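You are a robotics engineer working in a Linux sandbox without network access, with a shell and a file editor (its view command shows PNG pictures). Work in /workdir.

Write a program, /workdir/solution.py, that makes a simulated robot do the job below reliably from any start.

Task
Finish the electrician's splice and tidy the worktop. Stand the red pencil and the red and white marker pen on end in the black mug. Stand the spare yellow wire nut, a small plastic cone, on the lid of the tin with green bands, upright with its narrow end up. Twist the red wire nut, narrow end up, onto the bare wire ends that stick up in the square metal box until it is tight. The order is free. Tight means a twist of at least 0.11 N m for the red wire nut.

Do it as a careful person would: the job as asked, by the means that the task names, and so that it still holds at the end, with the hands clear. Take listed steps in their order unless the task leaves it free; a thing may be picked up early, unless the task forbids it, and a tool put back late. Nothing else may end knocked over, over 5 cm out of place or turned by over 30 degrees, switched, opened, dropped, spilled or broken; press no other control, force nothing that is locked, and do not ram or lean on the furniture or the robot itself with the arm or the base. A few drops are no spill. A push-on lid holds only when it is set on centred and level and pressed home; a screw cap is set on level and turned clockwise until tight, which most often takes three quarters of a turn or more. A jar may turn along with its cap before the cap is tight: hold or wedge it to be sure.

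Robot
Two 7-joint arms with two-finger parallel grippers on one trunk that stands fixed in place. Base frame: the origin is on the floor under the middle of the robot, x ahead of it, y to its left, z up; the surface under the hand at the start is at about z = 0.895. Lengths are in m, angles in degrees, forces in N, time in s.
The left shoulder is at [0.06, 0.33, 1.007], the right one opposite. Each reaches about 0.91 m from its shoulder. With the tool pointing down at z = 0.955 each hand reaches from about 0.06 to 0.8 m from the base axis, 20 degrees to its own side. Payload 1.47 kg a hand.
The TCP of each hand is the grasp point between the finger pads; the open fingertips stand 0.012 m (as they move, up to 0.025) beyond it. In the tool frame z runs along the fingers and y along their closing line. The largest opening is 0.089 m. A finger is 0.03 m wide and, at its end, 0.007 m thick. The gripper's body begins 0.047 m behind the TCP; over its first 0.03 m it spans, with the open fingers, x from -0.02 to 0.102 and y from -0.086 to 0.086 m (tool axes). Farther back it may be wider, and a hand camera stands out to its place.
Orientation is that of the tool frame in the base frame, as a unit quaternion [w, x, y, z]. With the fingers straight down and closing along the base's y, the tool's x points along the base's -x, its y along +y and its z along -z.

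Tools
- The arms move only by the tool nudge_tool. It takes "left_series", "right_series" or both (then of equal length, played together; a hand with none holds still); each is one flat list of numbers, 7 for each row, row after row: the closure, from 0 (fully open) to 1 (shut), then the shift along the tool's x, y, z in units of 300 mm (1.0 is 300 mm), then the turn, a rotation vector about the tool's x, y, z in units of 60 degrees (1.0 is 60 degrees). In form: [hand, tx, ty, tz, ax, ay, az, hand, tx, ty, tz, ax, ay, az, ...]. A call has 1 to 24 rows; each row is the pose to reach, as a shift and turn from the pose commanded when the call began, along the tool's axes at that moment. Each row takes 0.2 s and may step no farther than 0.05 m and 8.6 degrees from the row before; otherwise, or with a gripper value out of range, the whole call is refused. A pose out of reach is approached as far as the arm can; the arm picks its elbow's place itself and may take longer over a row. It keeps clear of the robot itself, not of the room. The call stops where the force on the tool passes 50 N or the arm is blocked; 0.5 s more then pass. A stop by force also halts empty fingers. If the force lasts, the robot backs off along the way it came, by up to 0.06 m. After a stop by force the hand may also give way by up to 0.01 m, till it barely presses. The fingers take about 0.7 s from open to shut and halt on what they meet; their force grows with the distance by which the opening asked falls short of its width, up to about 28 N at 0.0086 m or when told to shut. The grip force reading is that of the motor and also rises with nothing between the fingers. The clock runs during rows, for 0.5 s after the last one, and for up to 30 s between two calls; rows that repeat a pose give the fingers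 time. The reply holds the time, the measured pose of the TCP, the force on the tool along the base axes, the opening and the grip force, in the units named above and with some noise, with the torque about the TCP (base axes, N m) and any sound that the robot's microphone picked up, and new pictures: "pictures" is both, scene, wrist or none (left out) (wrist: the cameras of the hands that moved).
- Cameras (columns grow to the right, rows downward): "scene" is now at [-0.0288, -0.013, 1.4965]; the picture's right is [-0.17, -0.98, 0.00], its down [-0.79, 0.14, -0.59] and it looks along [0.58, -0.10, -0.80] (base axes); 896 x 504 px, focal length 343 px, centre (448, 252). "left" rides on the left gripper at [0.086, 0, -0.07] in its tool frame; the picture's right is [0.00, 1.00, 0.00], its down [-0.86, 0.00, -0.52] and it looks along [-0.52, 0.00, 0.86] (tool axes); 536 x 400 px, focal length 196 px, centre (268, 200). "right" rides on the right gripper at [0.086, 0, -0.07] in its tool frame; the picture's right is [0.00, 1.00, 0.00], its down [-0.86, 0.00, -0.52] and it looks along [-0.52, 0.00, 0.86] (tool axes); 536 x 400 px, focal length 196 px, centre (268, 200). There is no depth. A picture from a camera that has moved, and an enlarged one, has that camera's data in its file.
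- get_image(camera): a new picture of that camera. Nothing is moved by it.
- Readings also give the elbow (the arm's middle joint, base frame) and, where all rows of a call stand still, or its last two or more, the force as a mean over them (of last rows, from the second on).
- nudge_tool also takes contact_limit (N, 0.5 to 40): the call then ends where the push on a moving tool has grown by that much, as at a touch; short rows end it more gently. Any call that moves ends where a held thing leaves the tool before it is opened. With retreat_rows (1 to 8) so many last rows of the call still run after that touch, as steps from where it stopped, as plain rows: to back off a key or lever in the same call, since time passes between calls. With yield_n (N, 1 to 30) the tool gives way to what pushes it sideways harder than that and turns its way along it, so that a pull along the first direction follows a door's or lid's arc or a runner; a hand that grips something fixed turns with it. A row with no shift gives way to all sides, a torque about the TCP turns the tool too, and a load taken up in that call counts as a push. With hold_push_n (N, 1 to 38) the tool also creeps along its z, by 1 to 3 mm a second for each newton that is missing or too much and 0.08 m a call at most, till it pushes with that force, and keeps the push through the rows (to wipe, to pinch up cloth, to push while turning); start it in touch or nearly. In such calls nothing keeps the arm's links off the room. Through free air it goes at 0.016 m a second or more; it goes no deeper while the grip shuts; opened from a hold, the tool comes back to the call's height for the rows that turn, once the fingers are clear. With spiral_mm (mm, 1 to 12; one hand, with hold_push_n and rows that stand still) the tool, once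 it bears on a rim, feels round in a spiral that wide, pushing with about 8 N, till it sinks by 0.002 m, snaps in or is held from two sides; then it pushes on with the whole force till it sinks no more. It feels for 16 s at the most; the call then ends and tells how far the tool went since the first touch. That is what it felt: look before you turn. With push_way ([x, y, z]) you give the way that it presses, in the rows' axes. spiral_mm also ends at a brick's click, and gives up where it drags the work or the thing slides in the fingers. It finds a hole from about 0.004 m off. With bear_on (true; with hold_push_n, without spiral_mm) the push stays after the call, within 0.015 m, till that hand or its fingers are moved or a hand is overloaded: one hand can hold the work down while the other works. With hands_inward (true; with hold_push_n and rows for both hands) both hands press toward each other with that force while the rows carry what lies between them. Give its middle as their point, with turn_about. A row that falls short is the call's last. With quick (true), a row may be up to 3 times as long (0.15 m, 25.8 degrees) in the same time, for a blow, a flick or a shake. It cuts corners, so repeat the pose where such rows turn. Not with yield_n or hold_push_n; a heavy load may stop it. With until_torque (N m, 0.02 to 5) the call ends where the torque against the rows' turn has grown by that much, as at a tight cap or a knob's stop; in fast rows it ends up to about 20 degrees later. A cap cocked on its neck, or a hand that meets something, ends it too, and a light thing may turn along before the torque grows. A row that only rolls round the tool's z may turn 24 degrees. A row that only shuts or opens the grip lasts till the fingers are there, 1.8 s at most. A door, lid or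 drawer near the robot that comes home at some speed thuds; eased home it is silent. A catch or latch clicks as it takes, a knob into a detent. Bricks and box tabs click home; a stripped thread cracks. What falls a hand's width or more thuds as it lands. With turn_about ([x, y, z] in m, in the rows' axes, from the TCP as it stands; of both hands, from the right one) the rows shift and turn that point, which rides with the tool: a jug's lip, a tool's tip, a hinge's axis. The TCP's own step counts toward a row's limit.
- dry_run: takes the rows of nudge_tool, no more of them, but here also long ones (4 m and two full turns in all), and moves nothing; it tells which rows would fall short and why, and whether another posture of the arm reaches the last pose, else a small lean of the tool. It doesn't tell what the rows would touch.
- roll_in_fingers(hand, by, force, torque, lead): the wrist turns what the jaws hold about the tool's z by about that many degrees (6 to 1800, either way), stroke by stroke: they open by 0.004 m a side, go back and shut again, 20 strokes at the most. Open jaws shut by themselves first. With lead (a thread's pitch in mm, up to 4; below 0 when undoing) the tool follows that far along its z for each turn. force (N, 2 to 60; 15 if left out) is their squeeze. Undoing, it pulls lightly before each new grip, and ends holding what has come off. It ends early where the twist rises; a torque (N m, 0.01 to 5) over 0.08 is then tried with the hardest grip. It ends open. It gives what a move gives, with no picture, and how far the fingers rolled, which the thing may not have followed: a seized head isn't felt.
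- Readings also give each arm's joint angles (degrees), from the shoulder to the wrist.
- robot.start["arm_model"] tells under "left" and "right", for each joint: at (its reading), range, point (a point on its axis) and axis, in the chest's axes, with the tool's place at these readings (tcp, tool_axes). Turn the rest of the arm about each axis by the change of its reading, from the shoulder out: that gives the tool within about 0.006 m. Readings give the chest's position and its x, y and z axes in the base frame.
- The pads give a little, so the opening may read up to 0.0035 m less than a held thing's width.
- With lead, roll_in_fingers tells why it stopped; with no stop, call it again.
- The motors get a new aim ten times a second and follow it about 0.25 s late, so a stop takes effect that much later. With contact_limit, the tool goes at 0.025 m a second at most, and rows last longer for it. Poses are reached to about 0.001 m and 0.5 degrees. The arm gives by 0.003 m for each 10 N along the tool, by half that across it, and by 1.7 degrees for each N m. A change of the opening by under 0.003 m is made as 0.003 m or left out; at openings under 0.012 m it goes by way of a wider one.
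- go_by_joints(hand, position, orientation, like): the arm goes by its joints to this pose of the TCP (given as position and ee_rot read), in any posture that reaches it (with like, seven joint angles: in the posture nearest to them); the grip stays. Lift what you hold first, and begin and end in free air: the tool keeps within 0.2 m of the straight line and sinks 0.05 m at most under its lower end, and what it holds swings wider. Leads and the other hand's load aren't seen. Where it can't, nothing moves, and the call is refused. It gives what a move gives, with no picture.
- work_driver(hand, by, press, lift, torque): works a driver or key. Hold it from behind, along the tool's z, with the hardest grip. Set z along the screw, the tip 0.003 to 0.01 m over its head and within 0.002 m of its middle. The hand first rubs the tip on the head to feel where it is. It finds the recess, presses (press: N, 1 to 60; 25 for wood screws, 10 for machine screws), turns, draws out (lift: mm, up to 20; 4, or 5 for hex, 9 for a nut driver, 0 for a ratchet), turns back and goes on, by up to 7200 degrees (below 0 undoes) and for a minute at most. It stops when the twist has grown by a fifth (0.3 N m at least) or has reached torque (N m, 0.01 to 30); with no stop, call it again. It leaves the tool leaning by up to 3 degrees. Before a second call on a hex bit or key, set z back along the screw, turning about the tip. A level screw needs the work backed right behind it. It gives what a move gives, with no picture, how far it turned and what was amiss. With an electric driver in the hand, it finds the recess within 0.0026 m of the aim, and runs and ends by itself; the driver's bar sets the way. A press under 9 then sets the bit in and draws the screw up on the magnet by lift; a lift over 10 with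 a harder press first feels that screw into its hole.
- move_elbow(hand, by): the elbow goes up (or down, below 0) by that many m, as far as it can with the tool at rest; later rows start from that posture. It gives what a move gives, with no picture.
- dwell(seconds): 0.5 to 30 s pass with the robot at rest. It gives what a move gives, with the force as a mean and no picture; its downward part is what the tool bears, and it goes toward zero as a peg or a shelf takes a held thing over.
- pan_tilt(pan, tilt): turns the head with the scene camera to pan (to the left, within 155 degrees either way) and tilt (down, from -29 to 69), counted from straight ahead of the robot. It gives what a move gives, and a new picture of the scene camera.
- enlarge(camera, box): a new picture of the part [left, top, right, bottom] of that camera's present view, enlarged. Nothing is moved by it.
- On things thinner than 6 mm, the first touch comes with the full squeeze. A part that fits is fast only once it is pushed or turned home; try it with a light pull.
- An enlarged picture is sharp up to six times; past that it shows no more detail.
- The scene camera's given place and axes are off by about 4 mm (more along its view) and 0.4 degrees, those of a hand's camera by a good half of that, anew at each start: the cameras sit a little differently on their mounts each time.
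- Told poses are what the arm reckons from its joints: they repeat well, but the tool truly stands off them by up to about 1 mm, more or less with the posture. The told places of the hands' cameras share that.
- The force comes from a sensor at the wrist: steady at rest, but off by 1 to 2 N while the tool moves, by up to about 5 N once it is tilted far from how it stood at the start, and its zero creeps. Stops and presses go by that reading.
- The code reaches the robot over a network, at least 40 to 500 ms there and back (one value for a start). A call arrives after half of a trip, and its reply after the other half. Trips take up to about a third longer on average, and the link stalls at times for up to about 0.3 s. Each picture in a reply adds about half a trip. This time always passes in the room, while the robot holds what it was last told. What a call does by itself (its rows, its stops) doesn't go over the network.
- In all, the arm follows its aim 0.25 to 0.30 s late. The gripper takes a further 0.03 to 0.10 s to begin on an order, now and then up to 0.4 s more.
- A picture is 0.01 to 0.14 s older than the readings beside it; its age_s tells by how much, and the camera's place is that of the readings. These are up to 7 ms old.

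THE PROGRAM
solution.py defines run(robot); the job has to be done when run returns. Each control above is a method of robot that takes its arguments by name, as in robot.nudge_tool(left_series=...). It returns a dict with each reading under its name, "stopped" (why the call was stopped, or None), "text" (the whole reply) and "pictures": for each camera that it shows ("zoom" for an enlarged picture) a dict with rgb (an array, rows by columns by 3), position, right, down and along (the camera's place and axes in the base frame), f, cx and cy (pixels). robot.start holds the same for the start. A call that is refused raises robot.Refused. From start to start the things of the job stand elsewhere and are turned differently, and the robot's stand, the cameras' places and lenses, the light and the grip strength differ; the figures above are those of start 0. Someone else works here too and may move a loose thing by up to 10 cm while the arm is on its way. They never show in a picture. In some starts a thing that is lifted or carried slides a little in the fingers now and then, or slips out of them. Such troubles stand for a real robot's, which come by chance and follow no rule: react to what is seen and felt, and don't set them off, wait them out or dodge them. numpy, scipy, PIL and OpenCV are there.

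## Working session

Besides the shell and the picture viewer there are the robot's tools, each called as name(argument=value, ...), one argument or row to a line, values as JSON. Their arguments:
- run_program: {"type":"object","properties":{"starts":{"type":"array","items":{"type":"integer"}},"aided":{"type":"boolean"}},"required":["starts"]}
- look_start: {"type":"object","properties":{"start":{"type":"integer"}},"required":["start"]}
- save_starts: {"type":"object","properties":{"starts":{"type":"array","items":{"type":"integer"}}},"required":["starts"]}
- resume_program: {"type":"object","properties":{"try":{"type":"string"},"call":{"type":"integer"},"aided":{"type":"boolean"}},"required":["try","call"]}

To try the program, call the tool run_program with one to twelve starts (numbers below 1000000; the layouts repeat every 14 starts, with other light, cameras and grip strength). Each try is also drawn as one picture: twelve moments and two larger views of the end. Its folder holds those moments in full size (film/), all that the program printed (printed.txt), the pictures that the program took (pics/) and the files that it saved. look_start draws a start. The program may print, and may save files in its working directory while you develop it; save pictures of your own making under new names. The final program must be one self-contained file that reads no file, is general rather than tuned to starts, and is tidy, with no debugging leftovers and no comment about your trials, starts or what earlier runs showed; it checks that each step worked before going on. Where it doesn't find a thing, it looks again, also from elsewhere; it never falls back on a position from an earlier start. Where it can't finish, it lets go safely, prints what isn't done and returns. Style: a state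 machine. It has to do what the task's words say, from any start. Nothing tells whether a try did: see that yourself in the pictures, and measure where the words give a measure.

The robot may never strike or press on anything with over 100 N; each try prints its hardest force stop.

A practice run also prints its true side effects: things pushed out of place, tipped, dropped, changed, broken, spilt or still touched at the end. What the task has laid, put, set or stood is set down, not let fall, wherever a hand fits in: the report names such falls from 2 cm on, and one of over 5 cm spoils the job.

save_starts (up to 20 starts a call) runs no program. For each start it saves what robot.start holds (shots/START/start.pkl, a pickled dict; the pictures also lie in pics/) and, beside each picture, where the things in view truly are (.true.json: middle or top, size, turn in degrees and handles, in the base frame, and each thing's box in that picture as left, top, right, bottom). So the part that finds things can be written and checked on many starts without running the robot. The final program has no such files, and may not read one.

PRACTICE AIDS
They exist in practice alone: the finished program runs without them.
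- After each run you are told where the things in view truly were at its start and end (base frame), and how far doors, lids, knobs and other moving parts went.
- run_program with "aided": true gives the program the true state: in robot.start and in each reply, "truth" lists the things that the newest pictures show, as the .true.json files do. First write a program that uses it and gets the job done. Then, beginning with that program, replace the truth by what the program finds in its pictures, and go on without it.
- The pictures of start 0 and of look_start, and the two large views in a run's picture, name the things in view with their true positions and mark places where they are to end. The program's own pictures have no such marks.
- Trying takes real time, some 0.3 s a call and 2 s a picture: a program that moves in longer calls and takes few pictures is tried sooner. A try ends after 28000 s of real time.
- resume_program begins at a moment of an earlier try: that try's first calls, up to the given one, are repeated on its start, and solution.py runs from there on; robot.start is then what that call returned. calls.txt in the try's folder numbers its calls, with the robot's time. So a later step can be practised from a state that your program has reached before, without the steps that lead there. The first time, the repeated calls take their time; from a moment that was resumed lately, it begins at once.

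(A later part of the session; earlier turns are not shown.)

```bash
cd /workdir; cat dev/p4_job.py
```

```text
# ------------------------------------------------------------------ the job

class Job:
    """The state machine. Each state is a method that takes one step, checks it, and returns the next state.

    survey > choose > locate > approach > grip > carry > (seat > twist | set_on_tin | put_in_mug) > check > choose,
    and finish when nothing is left. A thing that must first be brought in reach or stood up goes from carry
    to set_down. Any Trouble leads to recover.
    """

    PLACES = {"red nut": "box", "yellow nut": "tin", "marker": "mug", "pencil": "mug"}
    UNDONE = {"red nut": "the red wire nut is not tight on the wire ends",
              "yellow nut": "the yellow wire nut does not stand on the tin",
              "marker": "the marker pen does not stand in the mug",
              "pencil": "the pencil does not stand in the mug"}
    WIDTHS = {"red nut": (0.011, 0.019), "yellow nut": (0.011, 0.019), "marker": (0.013, 0.023), "pencil": (0.004, 0.011)}
    MOST_SETBACKS = 8  # for each thing
    STROKE, TIGHT, ENOUGH = 170.0, 0.125, 0.16  # a stroke's turn; twists in N m that count as tight, and that are aimed at
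    GUARD = 6.0  # the push that ends a move near things

    def __init__(self, robot):
        self.link = Link(robot)
        self.arms = {side: Arm(self.link, side) for side in ("left", "right")}
        self.cameras = Cameras(self.link, self.arms)
        self.things, self.leads, self.head_saw, self.seen_closely = {}, {}, {}, set()
        self.planner = Planner(self.things)
        self.overview = None
        self.done, self.setbacks = set(), dict.fromkeys(self.PLACES, 0)
        self.piece, self.arm, self.grasp = "red nut", self.arms["left"], None
        self.detour, self.way_out, self.shunned = False, None, []

    def run(self):
        state = self.survey
        while state:
            try:
                state = state()
            except Trouble as trouble:
                print(f"{self.piece}: {trouble}")
                self.setbacks[self.piece] += 1
                state = self.recover if self.setbacks[self.piece] < 2 * self.MOST_SETBACKS else self.give_up

    @property
    def place(self):
        return self.things[self.PLACES[self.piece]]

    # ---- states

    def survey(self):
        """With both arms out of the way, finds everything with the head camera, and sees what is still in its place."""
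        for arm in self.arms.values():
            self.park(arm)
        if self.overview is None:
            self.cameras.aim_head()
        self.overview = self.cameras.pieced("scene", grid(*WORKTOP.T, [TABLE, TABLE + TIN_HEIGHT]))
        seen = []
        for name in VESSELS + PENS + NUTS:
            if name in self.done or (self.arm.load and name == self.piece):
                continue
            self.leads[name] = find(self.overview, name, seen)
            if self.leads[name]:
                seen.append(self.leads[name][0])
                self.head_saw[name] = seen[-1].centre - self.cameras.head_offset
                self.remember(seen[-1])
            elif name not in VESSELS:
                self.things.pop(name, None)
        return self.carry if self.arm.load else self.choose

    def choose(self):
        for name in self.PLACES:
            if name not in self.done and self.setbacks[name] < self.MOST_SETBACKS:
                self.piece = name
                return self.locate
        return self.finish

    def locate(self):
        """Looks closely at the piece's place and at the piece."""
        piece = self.look_at_place()
        if piece is None:
            piece = self.look_for(self.piece)
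        elif self.piece == "red nut":
            return self.regrip
        elif self.is_placed(piece):
            self.done.add(self.piece)
            return self.choose
        self.choose_grasp(piece)
        return self.approach

    def approach(self):
        """Brings the open hand over the piece and sees it again from there."""
        arm, piece = self.arm, self.things[self.piece]
        self.make_way(arm)
        arm.open_to(self.grasp.opening)
        if piece.name == "red nut" and piece.upright:
            seen = self.sight_twice(piece, lambda yaw: hover(self.grasp.standing(piece.ends[0], yaw), 0.06))
        else:
            self.travel(arm, hover(self.grasp.pose))
            seen = self.see_again(piece)
        self.things[piece.name] = seen
        self.grasp = self.planner.grasp_like(self.grasp, seen)
        self.travel(arm, hover(self.grasp.pose))
        self.refresh(self.cameras.whole(arm.side), VESSELS)
        return self.grip

    def grip(self):
        """Lowers the hand round the piece, shuts it and lifts."""
        arm, grasp = self.arm, self.grasp
        self.way_out = hover(grasp.pose)
        if grasp.was_upright:
            arm.move(grasp.pose, 0.0004, 0.005, contact_limit=self.GUARD)
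        else:
            arm.move(hover(grasp.pose, 0.006), 0.001, 0.005, contact_limit=self.GUARD)
            if not arm.feel(-UP * 0.012) or arm.miss(grasp.pose) > 0.004:
                raise Trouble("the fingertips did not come down on what it lies on")
        arm.open_to(0.0)
        if not self.holds(arm):
            arm.open_to(grasp.opening)
            raise Trouble("the fingers did not shut on it")
        arm.load = grasp
        grasp.seen_at = self.sight_load()
        if abs(grasp.seen_at) > 0.012:
            self.let_go()
            raise Trouble("it does not sit in the fingers as planned")
        del self.things[self.piece]
        self.leave()
        return self.carry

    def carry(self):
        """Chooses where the held piece goes."""
        self.check_load()
        if self.detour or self.setbacks[self.piece] >= self.MOST_SETBACKS:
            return self.set_down
        return {"box": self.seat, "tin": self.set_on_tin, "mug": self.put_in_mug}[self.place.name]

    def seat(self):
        """Finds the wire ends from two sides and lowers the red nut onto them."""
        arm, box = self.arm, self.look_for("box")
        self.require_reach(self.planner.on_wire(arm, arm.load, self.STROKE)[0])
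        wire = self.sight_twice(Thing("wire", box.top - UP * WIRE_BARE / 2),
                                lambda yaw: arm.load.standing(box.top + UP * 0.035, yaw))
        self.things["box"] = box = box.shifted(level(wire.centre - box.centre))
        yaw = self.planner.on_wire(arm, arm.load, self.STROKE)[1].yaw
        self.travel(arm, arm.load.standing(box.top + UP * 0.035, yaw))
        self.check_load()
        self.see_again(wire)
        self.way_out = arm.pose
        arm.move(arm.load.standing(box.top + UP * 0.006, yaw), 0.0004, 0.005, contact_limit=self.GUARD)
        touched = arm.feel(-UP * 0.018, 3.0)
        if not touched or box.top[2] - arm.pose.to_base(arm.load.foot)[2] < 0.002:
            raise Trouble("it did not slip over the wire ends")
        return self.twist

    def regrip(self):
        """Takes hold again of a red nut that sits on the wire ends but is not yet tight."""
        nut = self.things["red nut"]
        grasp = self.planner.grasp(nut, nut.centre, 0.0, 0.0, UP)
        self.make_way(min(self.arms.values(), key=lambda arm: self.planner.on_wire(arm, grasp, self.STROKE)[0]))
        arm = self.arm
        arm.open_to(grasp.opening)
        nut = self.sight_twice(nut, lambda yaw: hover(grasp.standing(nut.ends[0], yaw)))
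        self.things["box"] = self.place.shifted(level(nut.centre - self.place.centre))
        cost, pose = self.planner.on_wire(arm, grasp, self.STROKE)
        self.require_reach(cost)
        self.way_out = hover(pose)
        self.travel(arm, self.way_out)
        arm.move(pose, 0.0004, 0.005, contact_limit=self.GUARD)
        arm.open_to(0.0)
        return self.twist

    def twist(self):
        """Turns the red nut clockwise, stroke by stroke, until the wrist feels it tight."""
        arm, start, tight = self.arm, self.arm.pose, False
        arm.load, idle = None, arm.read("torque")[2]
        self.things["red nut"] = Thing("red nut", self.place.top + UP * 0.005)
        for _ in range(7):
            if not self.holds(arm):
                raise Trouble("the fingers did not shut on it")
            turns = [(np.zeros(3), UP * angle) for angle in np.arange(10.0, self.STROKE + 1, 10.0)]
            stopped = arm.rows(turns, hold_push_n=10, until_torque=0.14)
            if stopped:
                tight = self.draw_tight(idle)
            arm.open_to(0.027)
            if tight:
                break
            self.turn_back(start)
            arm.open_to(0.0)
        self.let_go()
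        self.way_out = hover(arm.pose)
        if not tight:
            raise Trouble("it did not get tight")
        self.leave()
        return self.check

    def set_on_tin(self):
        """Sets the yellow nut down in the middle of the lid."""
        arm, tin = self.arm, self.look_for("tin")
        cost, pose = self.planner.on_tin(arm, arm.load)
        self.require_reach(cost)
        self.way_out = hover(pose)
        self.travel(arm, self.way_out)
        self.check_load()
        pose = arm.load.standing(tin.top, pose.yaw)
        arm.move(hover(pose, 0.012), 0.002, 0.005, contact_limit=self.GUARD)
        if not arm.feel(-UP * 0.022):
            raise Trouble("the lid was not felt")
        self.confirm_place(0.025)
        self.let_go()
        self.leave()
        return self.check

    def put_in_mug(self):
        """Turns the pen upright over the mug and lowers it until it stands on the floor."""
        arm = self.arm
        cost, above, inside = self.planner.in_mug(arm, arm.load, shun=self.shunned)
        self.require_reach(cost)
        self.travel(arm, above)
        self.check_load()
        self.confirm_place(0.01)
        self.way_out, axis = above, arm.load.carried(inside).axis
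        self.shunned = [inside.to_base(arm.load.foot)]
        sunk = inside.to_base(arm.load.foot)[2] - TABLE - MUG_FLOOR
        arm.move(inside.shifted(axis * (0.022 - sunk)), 0.002, 0.005, contact_limit=4.0)
        if not arm.feel(-axis * 0.04) or arm.pose.to_base(arm.load.foot)[2] > TABLE + MUG_FLOOR + 0.014:
            raise Trouble("the mug's floor was not felt")
        self.confirm_place(0.02)
        self.shunned = []
        self.let_go()
        self.way_out = arm.pose.shifted(UP * 0.035 - arm.pose.axes[:, 2] * 0.045)
        self.leave()
        return self.check

    def set_down(self):
        """Puts the piece down on a free spot that both hands reach: a pen lying, a nut standing."""
        arm = self.arm
        cost, pose = self.resting_place(arm, arm.load)
        if not np.isfinite(cost):
            raise Trouble("no free spot to put it down")
        self.way_out = hover(pose)
        self.travel(arm, self.way_out)
        arm.move(hover(pose, 0.012), 0.002, 0.005, contact_limit=self.GUARD)
        if not arm.feel(-UP * 0.022):
            raise Trouble("the table was not felt")
        self.let_go()
        self.leave()
        self.setbacks[self.piece] += 1
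        return self.choose

    def check(self):
        """Looks whether the piece is where it belongs."""
        piece = self.look_at_place()
        if piece is None or not self.is_placed(piece):
            raise Trouble("it is not seen in its place")
        self.done.add(self.piece)
        return self.choose

    def recover(self):
        """Backs out of whatever the hand is in, and takes a fresh look."""
        arm = self.arm
        if arm.load and not self.holds(arm):
            arm.load = None
        if not arm.load and arm.closure > 0.9:
            arm.open_to(min(arm.width + 0.022, FULL_OPENING))
        if self.way_out is None:
            self.way_out = hover(arm.pose, 0.02)
        self.leave()
        return self.survey

    def finish(self):
        """Clears the hands away and makes sure, with the head camera or else from close by, that all still holds."""
        for arm in self.arms.values():
            self.park(arm)
        for self.piece in [name for name in self.PLACES if name in self.done]:
            picture = self.cameras.close_up("scene", [self.place.centre, self.place.top + UP * 0.08], 0.05)
            places = find(picture, self.place.name, near=self.place.centre, within=0.03)
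            piece = self.piece_in(picture, self.piece, places[0]) if places else None
            if piece is None or not self.is_placed(piece):
                self.done.discard(self.piece)
                self.setbacks[self.piece] += 1
                return self.check if self.setbacks[self.piece] < self.MOST_SETBACKS else self.finish
        return self.report

    def give_up(self):
        """Lowers whatever is held until it rests on something, lets go and backs off."""
        arm = self.arm
        with contextlib.suppress(Trouble):
            if arm.load:
                arm.feel(UP * (TABLE - arm.pose.position[2]), 3.0, 0.004)
            self.let_go()
            arm.move(hover(arm.pose, 0.06))
            self.park(arm)
        return self.report

    def report(self):
        for name in self.PLACES:
            if name not in self.done:
                print(f"Not done: {self.UNDONE[name]}.")
        if len(self.done) == len(self.PLACES):
            print("The job is done.")

    # ---- moving

    def travel(self, arm, goal):
        """Takes a hand to a pose: straight if that is close by, else by a planned route."""
        self.make_way(arm)
        if arm.miss(goal) > 0.012:
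            for joints in self.planner.route(arm, goal):
                arm.swing(arm.model.shape(joints)[0], joints)
        if arm.miss(goal) > 0.0015:
            arm.move(goal)

    def make_way(self, arm):
        """Makes an arm the working one, and parks the other."""
        if arm is not self.arm:
            self.park(self.arm)
            self.arm = arm

    def park(self, arm):
        side = 1 if arm.side == "left" else -1
        spot = Pose.facing(-20.0 * side).shifted([0.3, 0.55 * side, 1.22])
        if arm.miss(spot) > 0.02:
            for joints in self.planner.route(arm, spot):
                arm.swing(arm.model.shape(joints)[0], joints)

    def leave(self):
        """Goes back out by the way that the hand came in."""
        goal, self.way_out = self.way_out, None
        self.arm.move(goal, 0.004)

    def let_go(self):
        arm = self.arm
        arm.open_to(2 * SIZES[self.piece][1] + 0.022)
        if arm.load:
            self.things[self.piece], arm.load = arm.load.carried(arm.pose), None

    def turn_back(self, start):
        """Turns the open hand back round the nut to where its strokes begin, at the height that it has reached."""
        arm = self.arm
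        position = at_height(start.position, arm.pose.position[2])
        back = (start.yaw - arm.pose.yaw + 90.0) % 360.0 - 90.0
        if back > 150:
            arm.head_for(Pose.facing(start.yaw - back / 2).shifted(position), arm.STEP)
        arm.move(Pose.facing(start.yaw).shifted(position), 0.0005)

    def draw_tight(self, idle):
        """Turns on in small steps, pressing the box down so that it stays, and tells whether the twist is enough."""
        twists = []
        while len(twists) < 7 and sum(t > self.ENOUGH for t in twists) < 2:
            self.arm.rows([(np.zeros(3), UP * 6.0)] * 3, hold_push_n=12)
            twists.append(self.arm.read("torque")[2] - idle)
        return max(twists) > self.TIGHT

    def holds(self, arm):
        low, high = self.WIDTHS[self.piece]
        return low < arm.width < high

    # ---- planning

    def require_reach(self, cost):
        if not np.isfinite(cost):
            self.detour = True
            raise Trouble(f"the {self.arm.side} hand can't bring it to its place")

    def delivery_cost(self, arm, grasp):
        if grasp.name in PENS:
            return self.planner.in_mug(arm, grasp, step=30)[0]
        if not grasp.was_upright:
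            return np.inf
        return (self.planner.on_tin(arm, grasp) if self.place.name == "tin"
                else self.planner.on_wire(arm, grasp, self.STROKE))[0]

    def choose_grasp(self, piece):
        """Picks the hand and grasp that get the piece to its place most easily, at once or by way of the table."""
        options = []
        for arm in self.arms.values():
            kinds = {round(g.pose.tilt): g for g in reversed(self.planner.grasps(arm, piece))}
            for grasp in kinds.values():
                options.append((grasp.cost + 1.5 * self.delivery_cost(arm, grasp), arm, grasp, False))
        if min([option[0] for option in options], default=np.inf) > 5:
            options += [(grasp.cost + 4 + self.setbacks[piece.name] + self.resting_place(arm, grasp)[0], arm, grasp, True)
                        for _, arm, grasp, _ in options]
        cost, arm, self.grasp, self.detour = min(options, key=lambda option: option[0], default=(np.inf,) * 4)
        if not np.isfinite(cost):
            raise Trouble("no hand can take it where it lies")
        self.make_way(arm)

    def resting_place(self, arm, grasp):
        """The cost and the pose that put a held thing down on bare wood, as near the middle as may be."""
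        spots = grid(np.arange(0.38, 0.66, 0.03), np.arange(-0.3, 0.31, 0.03), [TABLE])
        spread = apart(spots, np.array([0.48, 0.0, 0.0]))
        half = grasp.held.length / 2 + 0.025
        patch = grid(np.linspace(-half, half, 25), np.linspace(-0.04, 0.04, 11), [0.0])
        clutter = 1 - self.overview.shows(spots[:, None] + patch) + self.overview.shade_at("marked", spots[:, None] + patch)
        room = self.planner.gap(spots[:, None] + patch, self.planner.others(grasp.name))
        penalty = 8 * spread + 60 * clutter.mean(1) + 100 * np.maximum(0.0, 0.015 - room)
        options = [(self.planner.at_rest(arm, grasp, spots[i]), penalty[i]) for i in np.argsort(penalty)[:6]]
        return min(((cost + extra, pose) for (cost, pose), extra in options), key=lambda option: option[0])

    # ---- looking

    def remember(self, thing):
        """Takes a rough fit for the thing's place, unless it agrees with a closer look."""
        known = self.things.get(thing.name)
        if not (known and thing.name in self.seen_closely and apart(known.centre, thing.centre) < 0.014):
            self.things[thing.name] = thing
            self.seen_closely.discard(thing.name)

    def refresh(self, picture, names):
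        """Notes where things stand now that a hand's camera happens to show well."""
        for name in names:
            known = self.things.get(name)
            if known and known.centre[2] < TABLE + 0.02 and apart(known.centre, picture.position) < 0.3:
                found = find(picture, name, self.planner.others(), known.centre)
                if found and found[0].score > SURE + 0.1 and picture.shows(outline(found[0])).all():
                    self.remember(found[0])

    def spots_for(self, name):
        """Where to look for a thing: where it was seen, behind what hides the table from the head, then all over."""
        spots = [t.centre for t in [self.things.get(name), *self.leads.get(name, [])[:3]] if t]
        spots += [self.overview.hit(self.overview.project((t.centre + 3 * t.top) / 4), TABLE)
                  for t in self.planner.others(name) if t.name in VESSELS]
        spread = grid([0.43, 0.66], np.arange(-0.5, 0.51, 0.25), [TABLE])
        spots += list(spread[np.argsort(apart(spread, spots[0] if spots else spread[0]))])
        return [spot for i, spot in enumerate(spots) if all(apart(spot, other) > 0.04 for other in spots[:i])]

    def look_for(self, name):
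        """Finds a thing with a hand's camera and sees it from above."""
        for spot in self.spots_for(name):
            for _ in range(3):
                thing = self.look_down(name, spot)
                if thing is None or apart(thing.centre, spot) < 0.035:
                    break
                spot = thing.centre
            if thing:
                if name in self.head_saw and apart(thing.centre, self.head_saw[name]) < 0.018:
                    self.cameras.head_errors[name] = level(thing.centre - self.head_saw[name])
                self.things[name] = thing
                self.seen_closely.add(name)
                return thing
        self.setbacks[self.piece] += 2
        raise Trouble(f"the {name} is nowhere to be seen")

    def look_down(self, name, spot):
        """Looks down on a spot and its surroundings; the thing, if it is surely there."""
        options = [(*self.planner.viewpoint(arm, spot, name), arm) for arm in ([self.arm] if self.arm.load else self.arms.values())]
        _, pose, arm = min(options, key=lambda option: option[0] + 1.5 * (option[2] is not self.arm))
        if pose is None:
            return None
        self.travel(arm, pose)
        picture = self.cameras.whole(arm.side)
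        self.refresh(picture, [other for other in VESSELS + PENS + NUTS if other != name])
        for enlarged in (False, True):
            if enlarged:
                picture = self.cameras.close_up(arm.side, at_height(spot, TABLE), 0.13)
            for lead in find(picture, name, self.planner.others(), spot, 0.25)[:2]:
                close = self.cameras.close_up(arm.side, outline(lead), 0.025)
                found = find(close, name, self.planner.others(), lead.centre, 0.03)
                if found and found[0].score > (SURE if name != "mug" else SURE - 0.05):
                    return found[0]
        return None

    def look_at_place(self):
        """Finds the piece's place and notes what is in or on it; the piece, if it is there."""
        place = self.look_for(self.PLACES[self.piece])
        picture = self.cameras.close_up(self.arm.side, [place.centre, place.top], 0.075)
        for name in [n for n in self.PLACES if self.PLACES[n] == place.name and (n in self.done or n == self.piece)]:
            seen = self.piece_in(picture, name, place)
            if seen:
                self.things[name] = seen
            if name == self.piece:
                piece = seen
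        return piece

    @staticmethod
    def piece_in(picture, name, place):
        """The fit of a piece in or on its place, or None."""
        if name in PENS:
            return find_in_mug(picture, name, place)
        if name == "red nut":
            return find_upright(picture, name, place.top - UP * 0.01, 0.012)
        return next(iter(find(picture, name, (), place.centre, TIN_RADIUS, place.top[2])), None)

    def is_placed(self, piece):
        return piece.upright and (piece.name != "yellow nut" or apart(piece.centre, self.place.centre) < 0.04)

    def see_again(self, thing):
        """The thing as the working hand's camera now sees it, provided that it is still about where it was."""
        picture = self.cameras.close_up(self.arm.side, outline(thing), 0.02)
        guesses = [thing.shifted(shift) for shift in np.vstack([np.zeros(3), RING[::3] * 0.003, RING[::2] * 0.006])]
        seen = best_fits(picture, guesses, count=1)[0]
        if seen.score < SURE - 0.05 or abs(seen.ends - thing.ends).max() > 0.012:
            raise Trouble(f"the {thing.name} is no longer where it was")
        return seen

    def sight_twice(self, thing, pose_for):
        """Sees an upright thing from two opposite sides, so that the camera's own errors cancel."""
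        arm, outward = self.arm, self.arm.model.outward(thing.centre)
        others = self.planner.others(self.piece, "box" if thing.centre[2] > TABLE + BOX_HEIGHT else None)
        pairs = [[pose_for(outward + twist - 180.0), pose_for(outward + twist)] for twist in (90, 60, 120, 30, 150)]
        centres = []
        for pose in min(pairs, key=lambda pair: max(self.planner.cost(arm, pair, arm.width, others), 1.5)):
            self.travel(arm, pose)
            centres.append(self.see_again(thing).centre)
        return replace(thing, centre=np.mean(centres, 0))

    def sight_load(self):
        """How far along its axis the held thing seems to be from where it is thought to be."""
        arm = self.arm
        expected = arm.load.carried(arm.pose)
        seen = find_in_hand(self.cameras.close_up(arm.side, outline(expected), 0.015), expected, arm.pose)
        return float((seen.centre - expected.centre) @ expected.axis) if seen.score > POSSIBLE else np.inf

    def check_load(self):
        """Makes sure that the piece is still held, and follows it if it has slid."""
        arm = self.arm
        if not self.holds(arm):
            raise Trouble("it is no longer in the fingers")
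        slide = self.sight_load() - arm.load.seen_at
        if 0.0015 < abs(slide) < 0.03:
            arm.load.held = arm.load.held.shifted(arm.load.held.axis * slide)

    def confirm_place(self, within):
        """Makes sure, with the hand's or the head camera, that the piece's place has not been moved."""
        place = self.place
        for camera in (self.arm.side, "scene"):
            picture = self.cameras.close_up(camera, outline(place), 0.03)
            seen = best_fits(picture, [place])[0]
            if seen.score > SURE - 0.1 and apart(seen.centre, place.centre) < within:
                return
        raise Trouble(f"the {place.name} is no longer seen where it was")


def run(robot):
    Job(robot).run()
```

```bash
cd /workdir; cat dev/p5_dev.py; cat dev/data.py; cat dev/common.py
```

```text
# ---- development wrapper: logs, records, guards
import pickle, time, traceback, builtins
NAMES={'pencil':'pencil','marker pen':'marker','yellow wire nut':'yellow nut','red wire nut':'red nut','enamel tin':'tin','junction box':'box','mug2':'mug'}
class Budget(Exception): pass
class Rec:
    def __init__(s,robot):
        s.r=robot; s.start=robot.start; s.Refused=robot.Refused; s.n=0; s.truth={}; s.pics=[]; s.tag=''; s.src='start'; s.last=robot.start; s.job=None; s.lines=[]; s.inhand=None; s.note(robot.start,'start')
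    def log(s,*a):
        s.lines.append(f"[{s.n} t{s.last.get('t')}] "+' '.join(str(x) for x in a))
    def note(s,rep,name):
        if 't' in rep: s.last=dict(s.last,**rep)
        J=s.job
        for t in rep.get('truth',[]) or []:
            if t['name'] in NAMES:
                n=NAMES[t['name']]; old=s.truth.get(n); c=np.array(t.get('centre',t.get('top')))
                held=J and J.arm.load and J.arm.load.name==n
                if old and not held and np.linalg.norm(c-np.array(old.get('centre',old.get('top'))))>0.004: s.log('  TRUTH moved',n,old.get('centre',old.get('top')),'->',c,t['yaw'],t.get('tilt'),'since',old['at'])
                s.truth[n]=dict(t,at=s.n)
                if held and (rep.get('pictures') or {}):
                    side=J.arm.side; P=Pose(np.array(s.last[side+'_position']),Rotation.from_quat(np.roll(s.last[side+'_ee_rot'],-1)).as_matrix())
                    ax=heading(t['yaw'])*np.cos(np.radians(t['tilt']))+UP*np.sin(np.radians(t['tilt']))
                    s.log('  TRUTH in hand',n,((P.to_tool(c)-J.arm.load.held.centre)*1000).round(1),'tilt',t['tilt'],'thought',round(np.degrees(np.arcsin(np.clip(J.arm.load.carried(P).axis[2],-1,1)))),'w',s.last[side+'_width'])
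        for c,p in (rep.get('pictures') or {}).items():
            d={k:v for k,v in p.items() if k!='rgb'}; d['png']=cv2.imencode('.png',np.asarray(p['rgb'])[...,::-1])[1].tobytes()
            s.pics.append(dict(cam=c,src=getattr(s,'src',c),n=s.n,tag=s.tag,data=d,truth=dict(s.truth),things=J and {k:(t.centre,t.axis) for k,t in J.things.items()},read={k:v for k,v in s.last.items() if k.startswith(('left_','right_'))}))
        if rep.get('stopped'): s.log('  stopped',name,str(rep['stopped'])[:150])
        for k in rep:
            if 'sound' in k or 'heard' in k: s.log('  SOUND',rep[k])
    def __getattr__(s,name):
        f=getattr(s.r,name)
        def g(**kw):
            if s.n>900: raise Budget()
            s.src=kw.get('camera','scene')
            rep=f(**kw); s.n+=1; s.note(rep,name); return rep
        return g
def run(robot):
    np.set_printoptions(precision=4,suppress=True,linewidth=200)
    rec=Rec(robot); job=Job(rec); rec.job=job
    def err(t):
        T=rec.truth.get('box' if t.name=='wire' else t.name)
        return '' if not T else f"err {((t.centre-np.array(T.get('centre',T.get('top'))))[:2]*1000).round(1)}"
    def fmt(v):
        if isinstance(v,Thing): return f"<{v.name} {v.centre.round(3)} ax {v.axis.round(2)} s{v.score:.2f} {err(v)}>"
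        if isinstance(v,Pose): return f"<pose {v.position.round(3)} yaw {v.yaw:.0f} tilt {v.tilt:.0f}>"
        if isinstance(v,(tuple,list)): return '('+', '.join(fmt(x) for x in v)+')'
        return f'{v:.4f}' if isinstance(v,float) else str(v)
    def wrapm(name,state):
        f=getattr(job,name)
        def g(*a,**k):
            if state: rec.tag=name+' '+job.piece; rec.log('STATE',name,job.piece,job.arm.side,'q',job.arm.joints.round().astype(int))
            else: old=rec.tag; rec.tag=old+'/'+name
            try: r=f(*a,**k)
            except Trouble as e:
                if state: rec.log('TROUBLE',e)
                raise
            finally:
                if not state: rec.tag=old
            if name=='survey': rec.log('  things',*[fmt(t) for t in job.things.values()])
            if name=='choose_grasp': r_=(job.arm.side,job.grasp.pose,float(job.grasp.cost),job.detour); rec.log('  grasp',fmt(r_))
            elif not state: rec.log('  ',name,fmt(r))
            return r
        setattr(job,name,g)
    for n in 'survey locate approach grip carry seat regrip twist set_on_tin put_in_mug set_down check recover finish give_up report'.split(): wrapm(n,True)
    for n in 'look_down look_at_place see_again sight_twice sight_load confirm_place choose_grasp draw_tight'.split(): wrapm(n,False)
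    for arm in job.arms.values():
        def feel(*a,_f=arm.feel,_arm=arm,**k):
            r=_f(*a,**k); rec.log('   feel',r,'foot',_arm.load and _arm.pose.to_base(_arm.load.foot),fmt(_arm.pose)); return r
        arm.feel=feel
        def rows(r,_f=arm.rows,_arm=arm,**k):
            out=_f(r,**k)
            if 'hold_push_n' in k: rec.log('   push',fmt(_arm.pose),'z',_arm.pose.position[2],'tz',_arm.read('torque')[2])
            return out
        arm.rows=rows
    global best_fits
    _bf=best_fits
    def best_fits(*a,**k):
        r=_bf(*a,**k)
        if r and any(w in rec.tag for w in('confirm','see_again','sight_load','finish')): rec.log('      fit',fmt(r[0]))
        return r
    try: job.run()
    except Budget: print('BUDGET'); rec.log('BUDGET')
    except Exception: print(traceback.format_exc()[-700:]); rec.log(traceback.format_exc())
    finally:
        open('log.txt','w').write('\n'.join(rec.lines)+'\n'); pickle.dump(rec.pics,open('rec.pkl','wb'))
import pickle,cv2,numpy as np,glob
def load(run):
    out=pickle.load(open(f'/workdir/runs/{run}/rec.pkl','rb'))
    return out
def pic(e):
    d=dict(e['data']); d['rgb']=cv2.imdecode(np.frombuffer(d['png'],np.uint8),1)[...,::-1].copy(); return d
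def show(items,out,cols=4,w=480):
    import sys; sys.path.insert(0,'/workdir/dev')
    from mont import mont
    ims=[]
    for im,label in items:
        im=np.ascontiguousarray(im[...,::-1]); s=w/im.shape[1]
        im=cv2.resize(im,None,fx=s,fy=s,interpolation=cv2.INTER_AREA if s<1 else cv2.INTER_CUBIC)
        cv2.putText(im,label,(3,14),0,0.45,(0,255,255),1); ims.append(im)
    mont(ims,out,cols,w,False)
import sys,time; sys.path.insert(0,'/workdir/dev')
from data import *
for f in ('p1_geometry','p2_vision'): exec(open(f'/workdir/dev/{f}.py').read())
np.set_printoptions(precision=1,suppress=True,linewidth=200)
def true_thing(name,t):
    c=np.array(t.get('centre',t.get('top')),float)
    if name in PENS: return Thing(name,c,heading(t['yaw'])*np.cos(np.radians(t['tilt']))+UP*np.sin(np.radians(t['tilt'])))
    if name in NUTS: return Thing(name,c)
    return Thing(name,at_height(c,TABLE),heading(t['yaw']))
def draw(P,things):
    im=P.rgb.copy()
    for t in things:
        for sh,pts in painted_parts(t):
            cv2.polylines(im,[cv2.convexHull(np.round((P.project(pts)-.5)*16).astype(np.int32))],True,(0,255,255),1,cv2.LINE_AA,4)
    return im
RUNS=[1,2,3,6,7,8,9,10,11,12]
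```

run_program(
  starts=[0,1,2,3],
  aided=true,
)

```text
start 0: the program ran to its end; ended at 355 s after 287 calls; force stops 0; side effects: none; picture: runs/010_start0/film.png
truly, at the start (base frame, m): pencil middle [0.384, -0.253, 0.899], turned -108.0 degrees; mug2 top [0.496, 0.421, 0.902], turned 103.0 degrees; marker pen middle [0.456, 0.223, 0.904], turned 70.0 degrees; yellow wire nut middle [0.51, -0.395, 0.908], turned -92.0 degrees; enamel tin middle [0.63, -0.475, 0.955], turned -28.0 degrees; junction box middle [0.593, 0.02, 0.925], turned -161.0 degrees; red wire nut middle [0.47, 0.05, 0.908], turned 180.0 degrees
truly, at the end (base frame, m): pencil middle [0.467, 0.413, 0.986], turned 12.0 degrees; mug2 top [0.496, 0.421, 0.902], turned 103.0 degrees; marker pen middle [0.456, 0.223, 0.904], turned 70.0 degrees; yellow wire nut middle [0.629, -0.477, 1.028], turned -107.0 degrees; enamel tin middle [0.63, -0.475, 0.955], turned -28.0 degrees; junction box middle [0.594, 0.021, 0.925], turned -161.0 degrees; spare mug middle [0.492, 0.438, 0.942], turned 103.0 degrees
truly, parts that move: flat battery release tab slides from 0 (shut) to 2 (open) mm: -0 at the start, -0 to -0 on the way, -0 at the end; peninsula end upper drawer slides from 0 (shut) to 434 (open) mm: 0 at the start, 0 to 0 on the way, 0 at the end; driver battery release tab slides from 0 (shut) to 2 (open) mm: -0 at the start, -0 to -0 on the way, -0 at the end; drill battery release tab slides from 0 (shut) to 2 (open) mm: -0 at the start, -0 to -0 on the way, -0 at the end; peninsula middle first door turns from 0 (shut) to 100 (open) degrees: 0 at the start, 0 to 0 on the way, 0 at the end
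pencil: the left hand was stopped: stopped in row 4 (left hand): the held thing left the tool; the commanded pose is now the measured one
marker: it is not seen in its place
marker: it does not sit in the fingers as planned
The job is done.

start 1: the program ran to its end; ended at 600 s after 563 calls; force stops 4, the hardest at 62 N; side effects: enamel was pushed out of place; picture: runs/010_start1/film.png
truly, at the start (base frame, m): pencil middle [0.487, -0.233, 0.899], turned -147.0 degrees; mug2 top [0.605, 0.328, 0.902], turned 8.0 degrees; marker pen middle [0.519, 0.354, 0.904], turned 79.0 degrees; yellow wire nut middle [0.603, -0.109, 0.908], turned -98.0 degrees; enamel tin middle [0.566, -0.014, 0.955], turned 96.0 degrees; junction box middle [0.622, 0.168, 0.925], turned 178.0 degrees; red wire nut middle [0.52, 0.1, 0.908], turned -180.0 degrees; long driver bit middle [0.685, -0.1, 0.898], turned -92.0 degrees; spare mug middle [0.623, 0.331, 0.942], turned 8.0 degrees
truly, at the end (base frame, m): pencil middle [0.584, 0.306, 0.986], turned 48.0 degrees; mug2 top [0.605, 0.328, 0.902], turned 8.0 degrees; marker pen middle [0.519, 0.354, 0.904], turned 79.0 degrees; yellow wire nut middle [0.471, 0.002, 0.908], turned -82.0 degrees; enamel tin middle [0.505, 0.102, 0.955], turned 41.0 degrees; junction box middle [0.623, 0.169, 0.925], turned 175.0 degrees
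truly, parts that move: flat battery release tab slides from 0 (shut) to 2 (open) mm: -0 at the start, -0 to -0 on the way, -0 at the end; peninsula end upper drawer slides from 0 (shut) to 434 (open) mm: 0 at the start, 0 to 0 on the way, 0 at the end; first hinge screw slides from 0 (shut) to 13 (open) mm: 0 at the start, 0 to 0 on the way, 0 at the end; second hinge screw slides from 0 (shut) to 13 (open) mm: 0 at the start, 0 to 0 on the way, 0 at the end; driver battery release tab slides from 0 (shut) to 2 (open) mm: -0 at the start, -0 to -0 on the way, -0 at the end; drill battery release tab slides from 0 (shut) to 2 (open) mm: -0 at the start, -0 to -0 on the way, -0 at the end; third hinge screw slides from 0 (shut) to 13 (open) mm: 13 at the start, 13 to 13 on the way, 13 at the end; fourth hinge screw slides from 0 (shut) to 13 (open) mm: 13 at the start, 13 to 13 on the way, 13 at the end
yellow nut: the right hand was stopped: stopped in row 2 (right hand): the force on the tool passed its limit at 57 N (the readings are from after the stop); the commanded pose is now the measured one
yellow nut: the right hand was stopped: stopped in row 2 (right hand): the force on the tool passed its limit at 58 N (the readings are from after the stop); the commanded pose is now the measured one
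yellow nut: the right hand was stopped: stopped in row 2 (right hand): the force on the tool passed its limit at 62 N (the readings are from after the stop); the commanded pose is now the measured one
yellow nut: the right hand fell short of its place
yellow nut: the right hand was stopped: stopped in row 3 (right hand): the force on the tool passed its limit at 52 N (the readings are from after the stop); the commanded pose is now the measured one
yellow nut: the right hand was stopped: stopped in row 3 (right hand): the force on the tool changed by as much as was asked; the commanded pose now lies on the row's line, as far along as the tool got
yellow nut: the right hand was stopped: stopped in row 4 (right hand): the force on the tool changed by as much as was asked; the commanded pose now lies on the row's line, as far along as the tool got
pencil: go_by_joints was refused: it found no way there; nothing moved
pencil: it is not seen in its place
pencil: the pencil is nowhere to be seen
Not done: the yellow wire nut does not stand on the tin.

start 2: the program ran to its end; ended at 348 s after 275 calls; force stops 0; side effects: none; picture: runs/010_start2/film.png
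truly, at the start (base frame, m): pencil middle [0.594, -0.062, 0.899], turned -138.0 degrees; mug2 top [0.468, 0.412, 0.902], turned 59.0 degrees; marker pen middle [0.601, 0.141, 0.904], turned 101.0 degrees; yellow wire nut middle [0.498, -0.304, 0.908], turned 28.0 degrees; enamel tin middle [0.606, -0.327, 0.955], turned -3.0 degrees; junction box middle [0.622, 0.356, 0.925], turned -88.0 degrees; red wire nut middle [0.52, 0.1, 0.908], turned 180.0 degrees; spare mug middle [0.477, 0.427, 0.942], turned 59.0 degrees; long driver bit middle [0.685, -0.1, 0.898], turned -92.0 degrees; brass knob middle [0.7, -0.28, 0.91], turned 180.0 degrees
truly, at the end (base frame, m): pencil middle [0.485, 0.42, 0.974], turned 30.0 degrees; mug2 top [0.468, 0.412, 0.902], turned 59.0 degrees; marker pen middle [0.601, 0.141, 0.904], turned 101.0 degrees; yellow wire nut middle [0.608, -0.327, 1.028], turned -48.0 degrees; enamel tin middle [0.606, -0.327, 0.955], turned -3.0 degrees; junction box middle [0.624, 0.355, 0.925], turned -85.0 degrees; spare mug middle [0.477, 0.427, 0.942], turned 59.0 degrees
truly, parts that move: flat battery release tab slides from 0 (shut) to 2 (open) mm: -0 at the start, -0 to -0 on the way, -0 at the end; peninsula end upper drawer slides from 0 (shut) to 434 (open) mm: 0 at the start, 0 to 0 on the way, 0 at the end; charged battery release tab slides from 0 (shut) to 2 (open) mm: -0 at the start, -0 to -0 on the way, -0 at the end; driver battery release tab slides from 0 (shut) to 2 (open) mm: -0 at the start, -0 to -0 on the way, -0 at the end; peninsula middle second door turns from 0 (shut) to 100 (open) degrees: 0 at the start, 0 to 0 on the way, 0 at the end
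marker: it is not seen in its place
marker: it is not seen in its place
marker: it is not seen in its place
Not done: the marker pen does not stand in the mug.

start 3: the program ran to its end; ended at 434 s after 371 calls; force stops 0; side effects: none; picture: runs/010_start3/film.png
truly, at the start (base frame, m): pencil middle [0.58, 0.026, 0.899], turned -33.0 degrees; mug2 top [0.589, 0.312, 0.902], turned -89.0 degrees; marker pen middle [0.553, 0.413, 0.904], turned 153.0 degrees; yellow wire nut middle [0.504, -0.108, 0.908], turned 58.0 degrees; enamel tin middle [0.566, -0.298, 0.955], turned 99.0 degrees; junction box middle [0.65, 0.14, 0.925], turned 180.0 degrees; red wire nut middle [0.52, 0.1, 0.908], turned 180.0 degrees; spare mug middle [0.589, 0.294, 0.942], turned -89.0 degrees
truly, at the end (base frame, m): pencil middle [0.587, 0.33, 0.972], turned -88.0 degrees; mug2 top [0.589, 0.312, 0.902], turned -89.0 degrees; marker pen middle [0.553, 0.413, 0.904], turned 153.0 degrees; yellow wire nut middle [0.568, -0.298, 1.028], turned 24.0 degrees; enamel tin middle [0.566, -0.298, 0.955], turned 99.0 degrees; junction box middle [0.651, 0.14, 0.925], turned 180.0 degrees
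truly, parts that move: flat battery release tab slides from 0 (shut) to 2 (open) mm: -0 at the start, -0 to -0 on the way, -0 at the end; peninsula end upper drawer slides from 0 (shut) to 434 (open) mm: 0 at the start, 0 to 0 on the way, 0 at the end; driver battery release tab slides from 0 (shut) to 2 (open) mm: -0 at the start, -0 to -0 on the way, -0 at the end; peninsula middle first door turns from 0 (shut) to 100 (open) degrees: 0 at the start, 0 to 0 on the way, 0 at the end; third hinge screw slides from 0 (shut) to 13 (open) mm: 13 at the start, 13 to 13 on the way, 13 at the end; second hinge screw slides from 0 (shut) to 13 (open) mm: 0 at the start, 0 to 0 on the way, 0 at the end; drill battery release tab slides from 0 (shut) to 2 (open) mm: -0 at the start, -0 to -0 on the way, -0 at the end
pencil: it is not seen in its place
pencil: the pencil is nowhere to be seen
The job is done.
```

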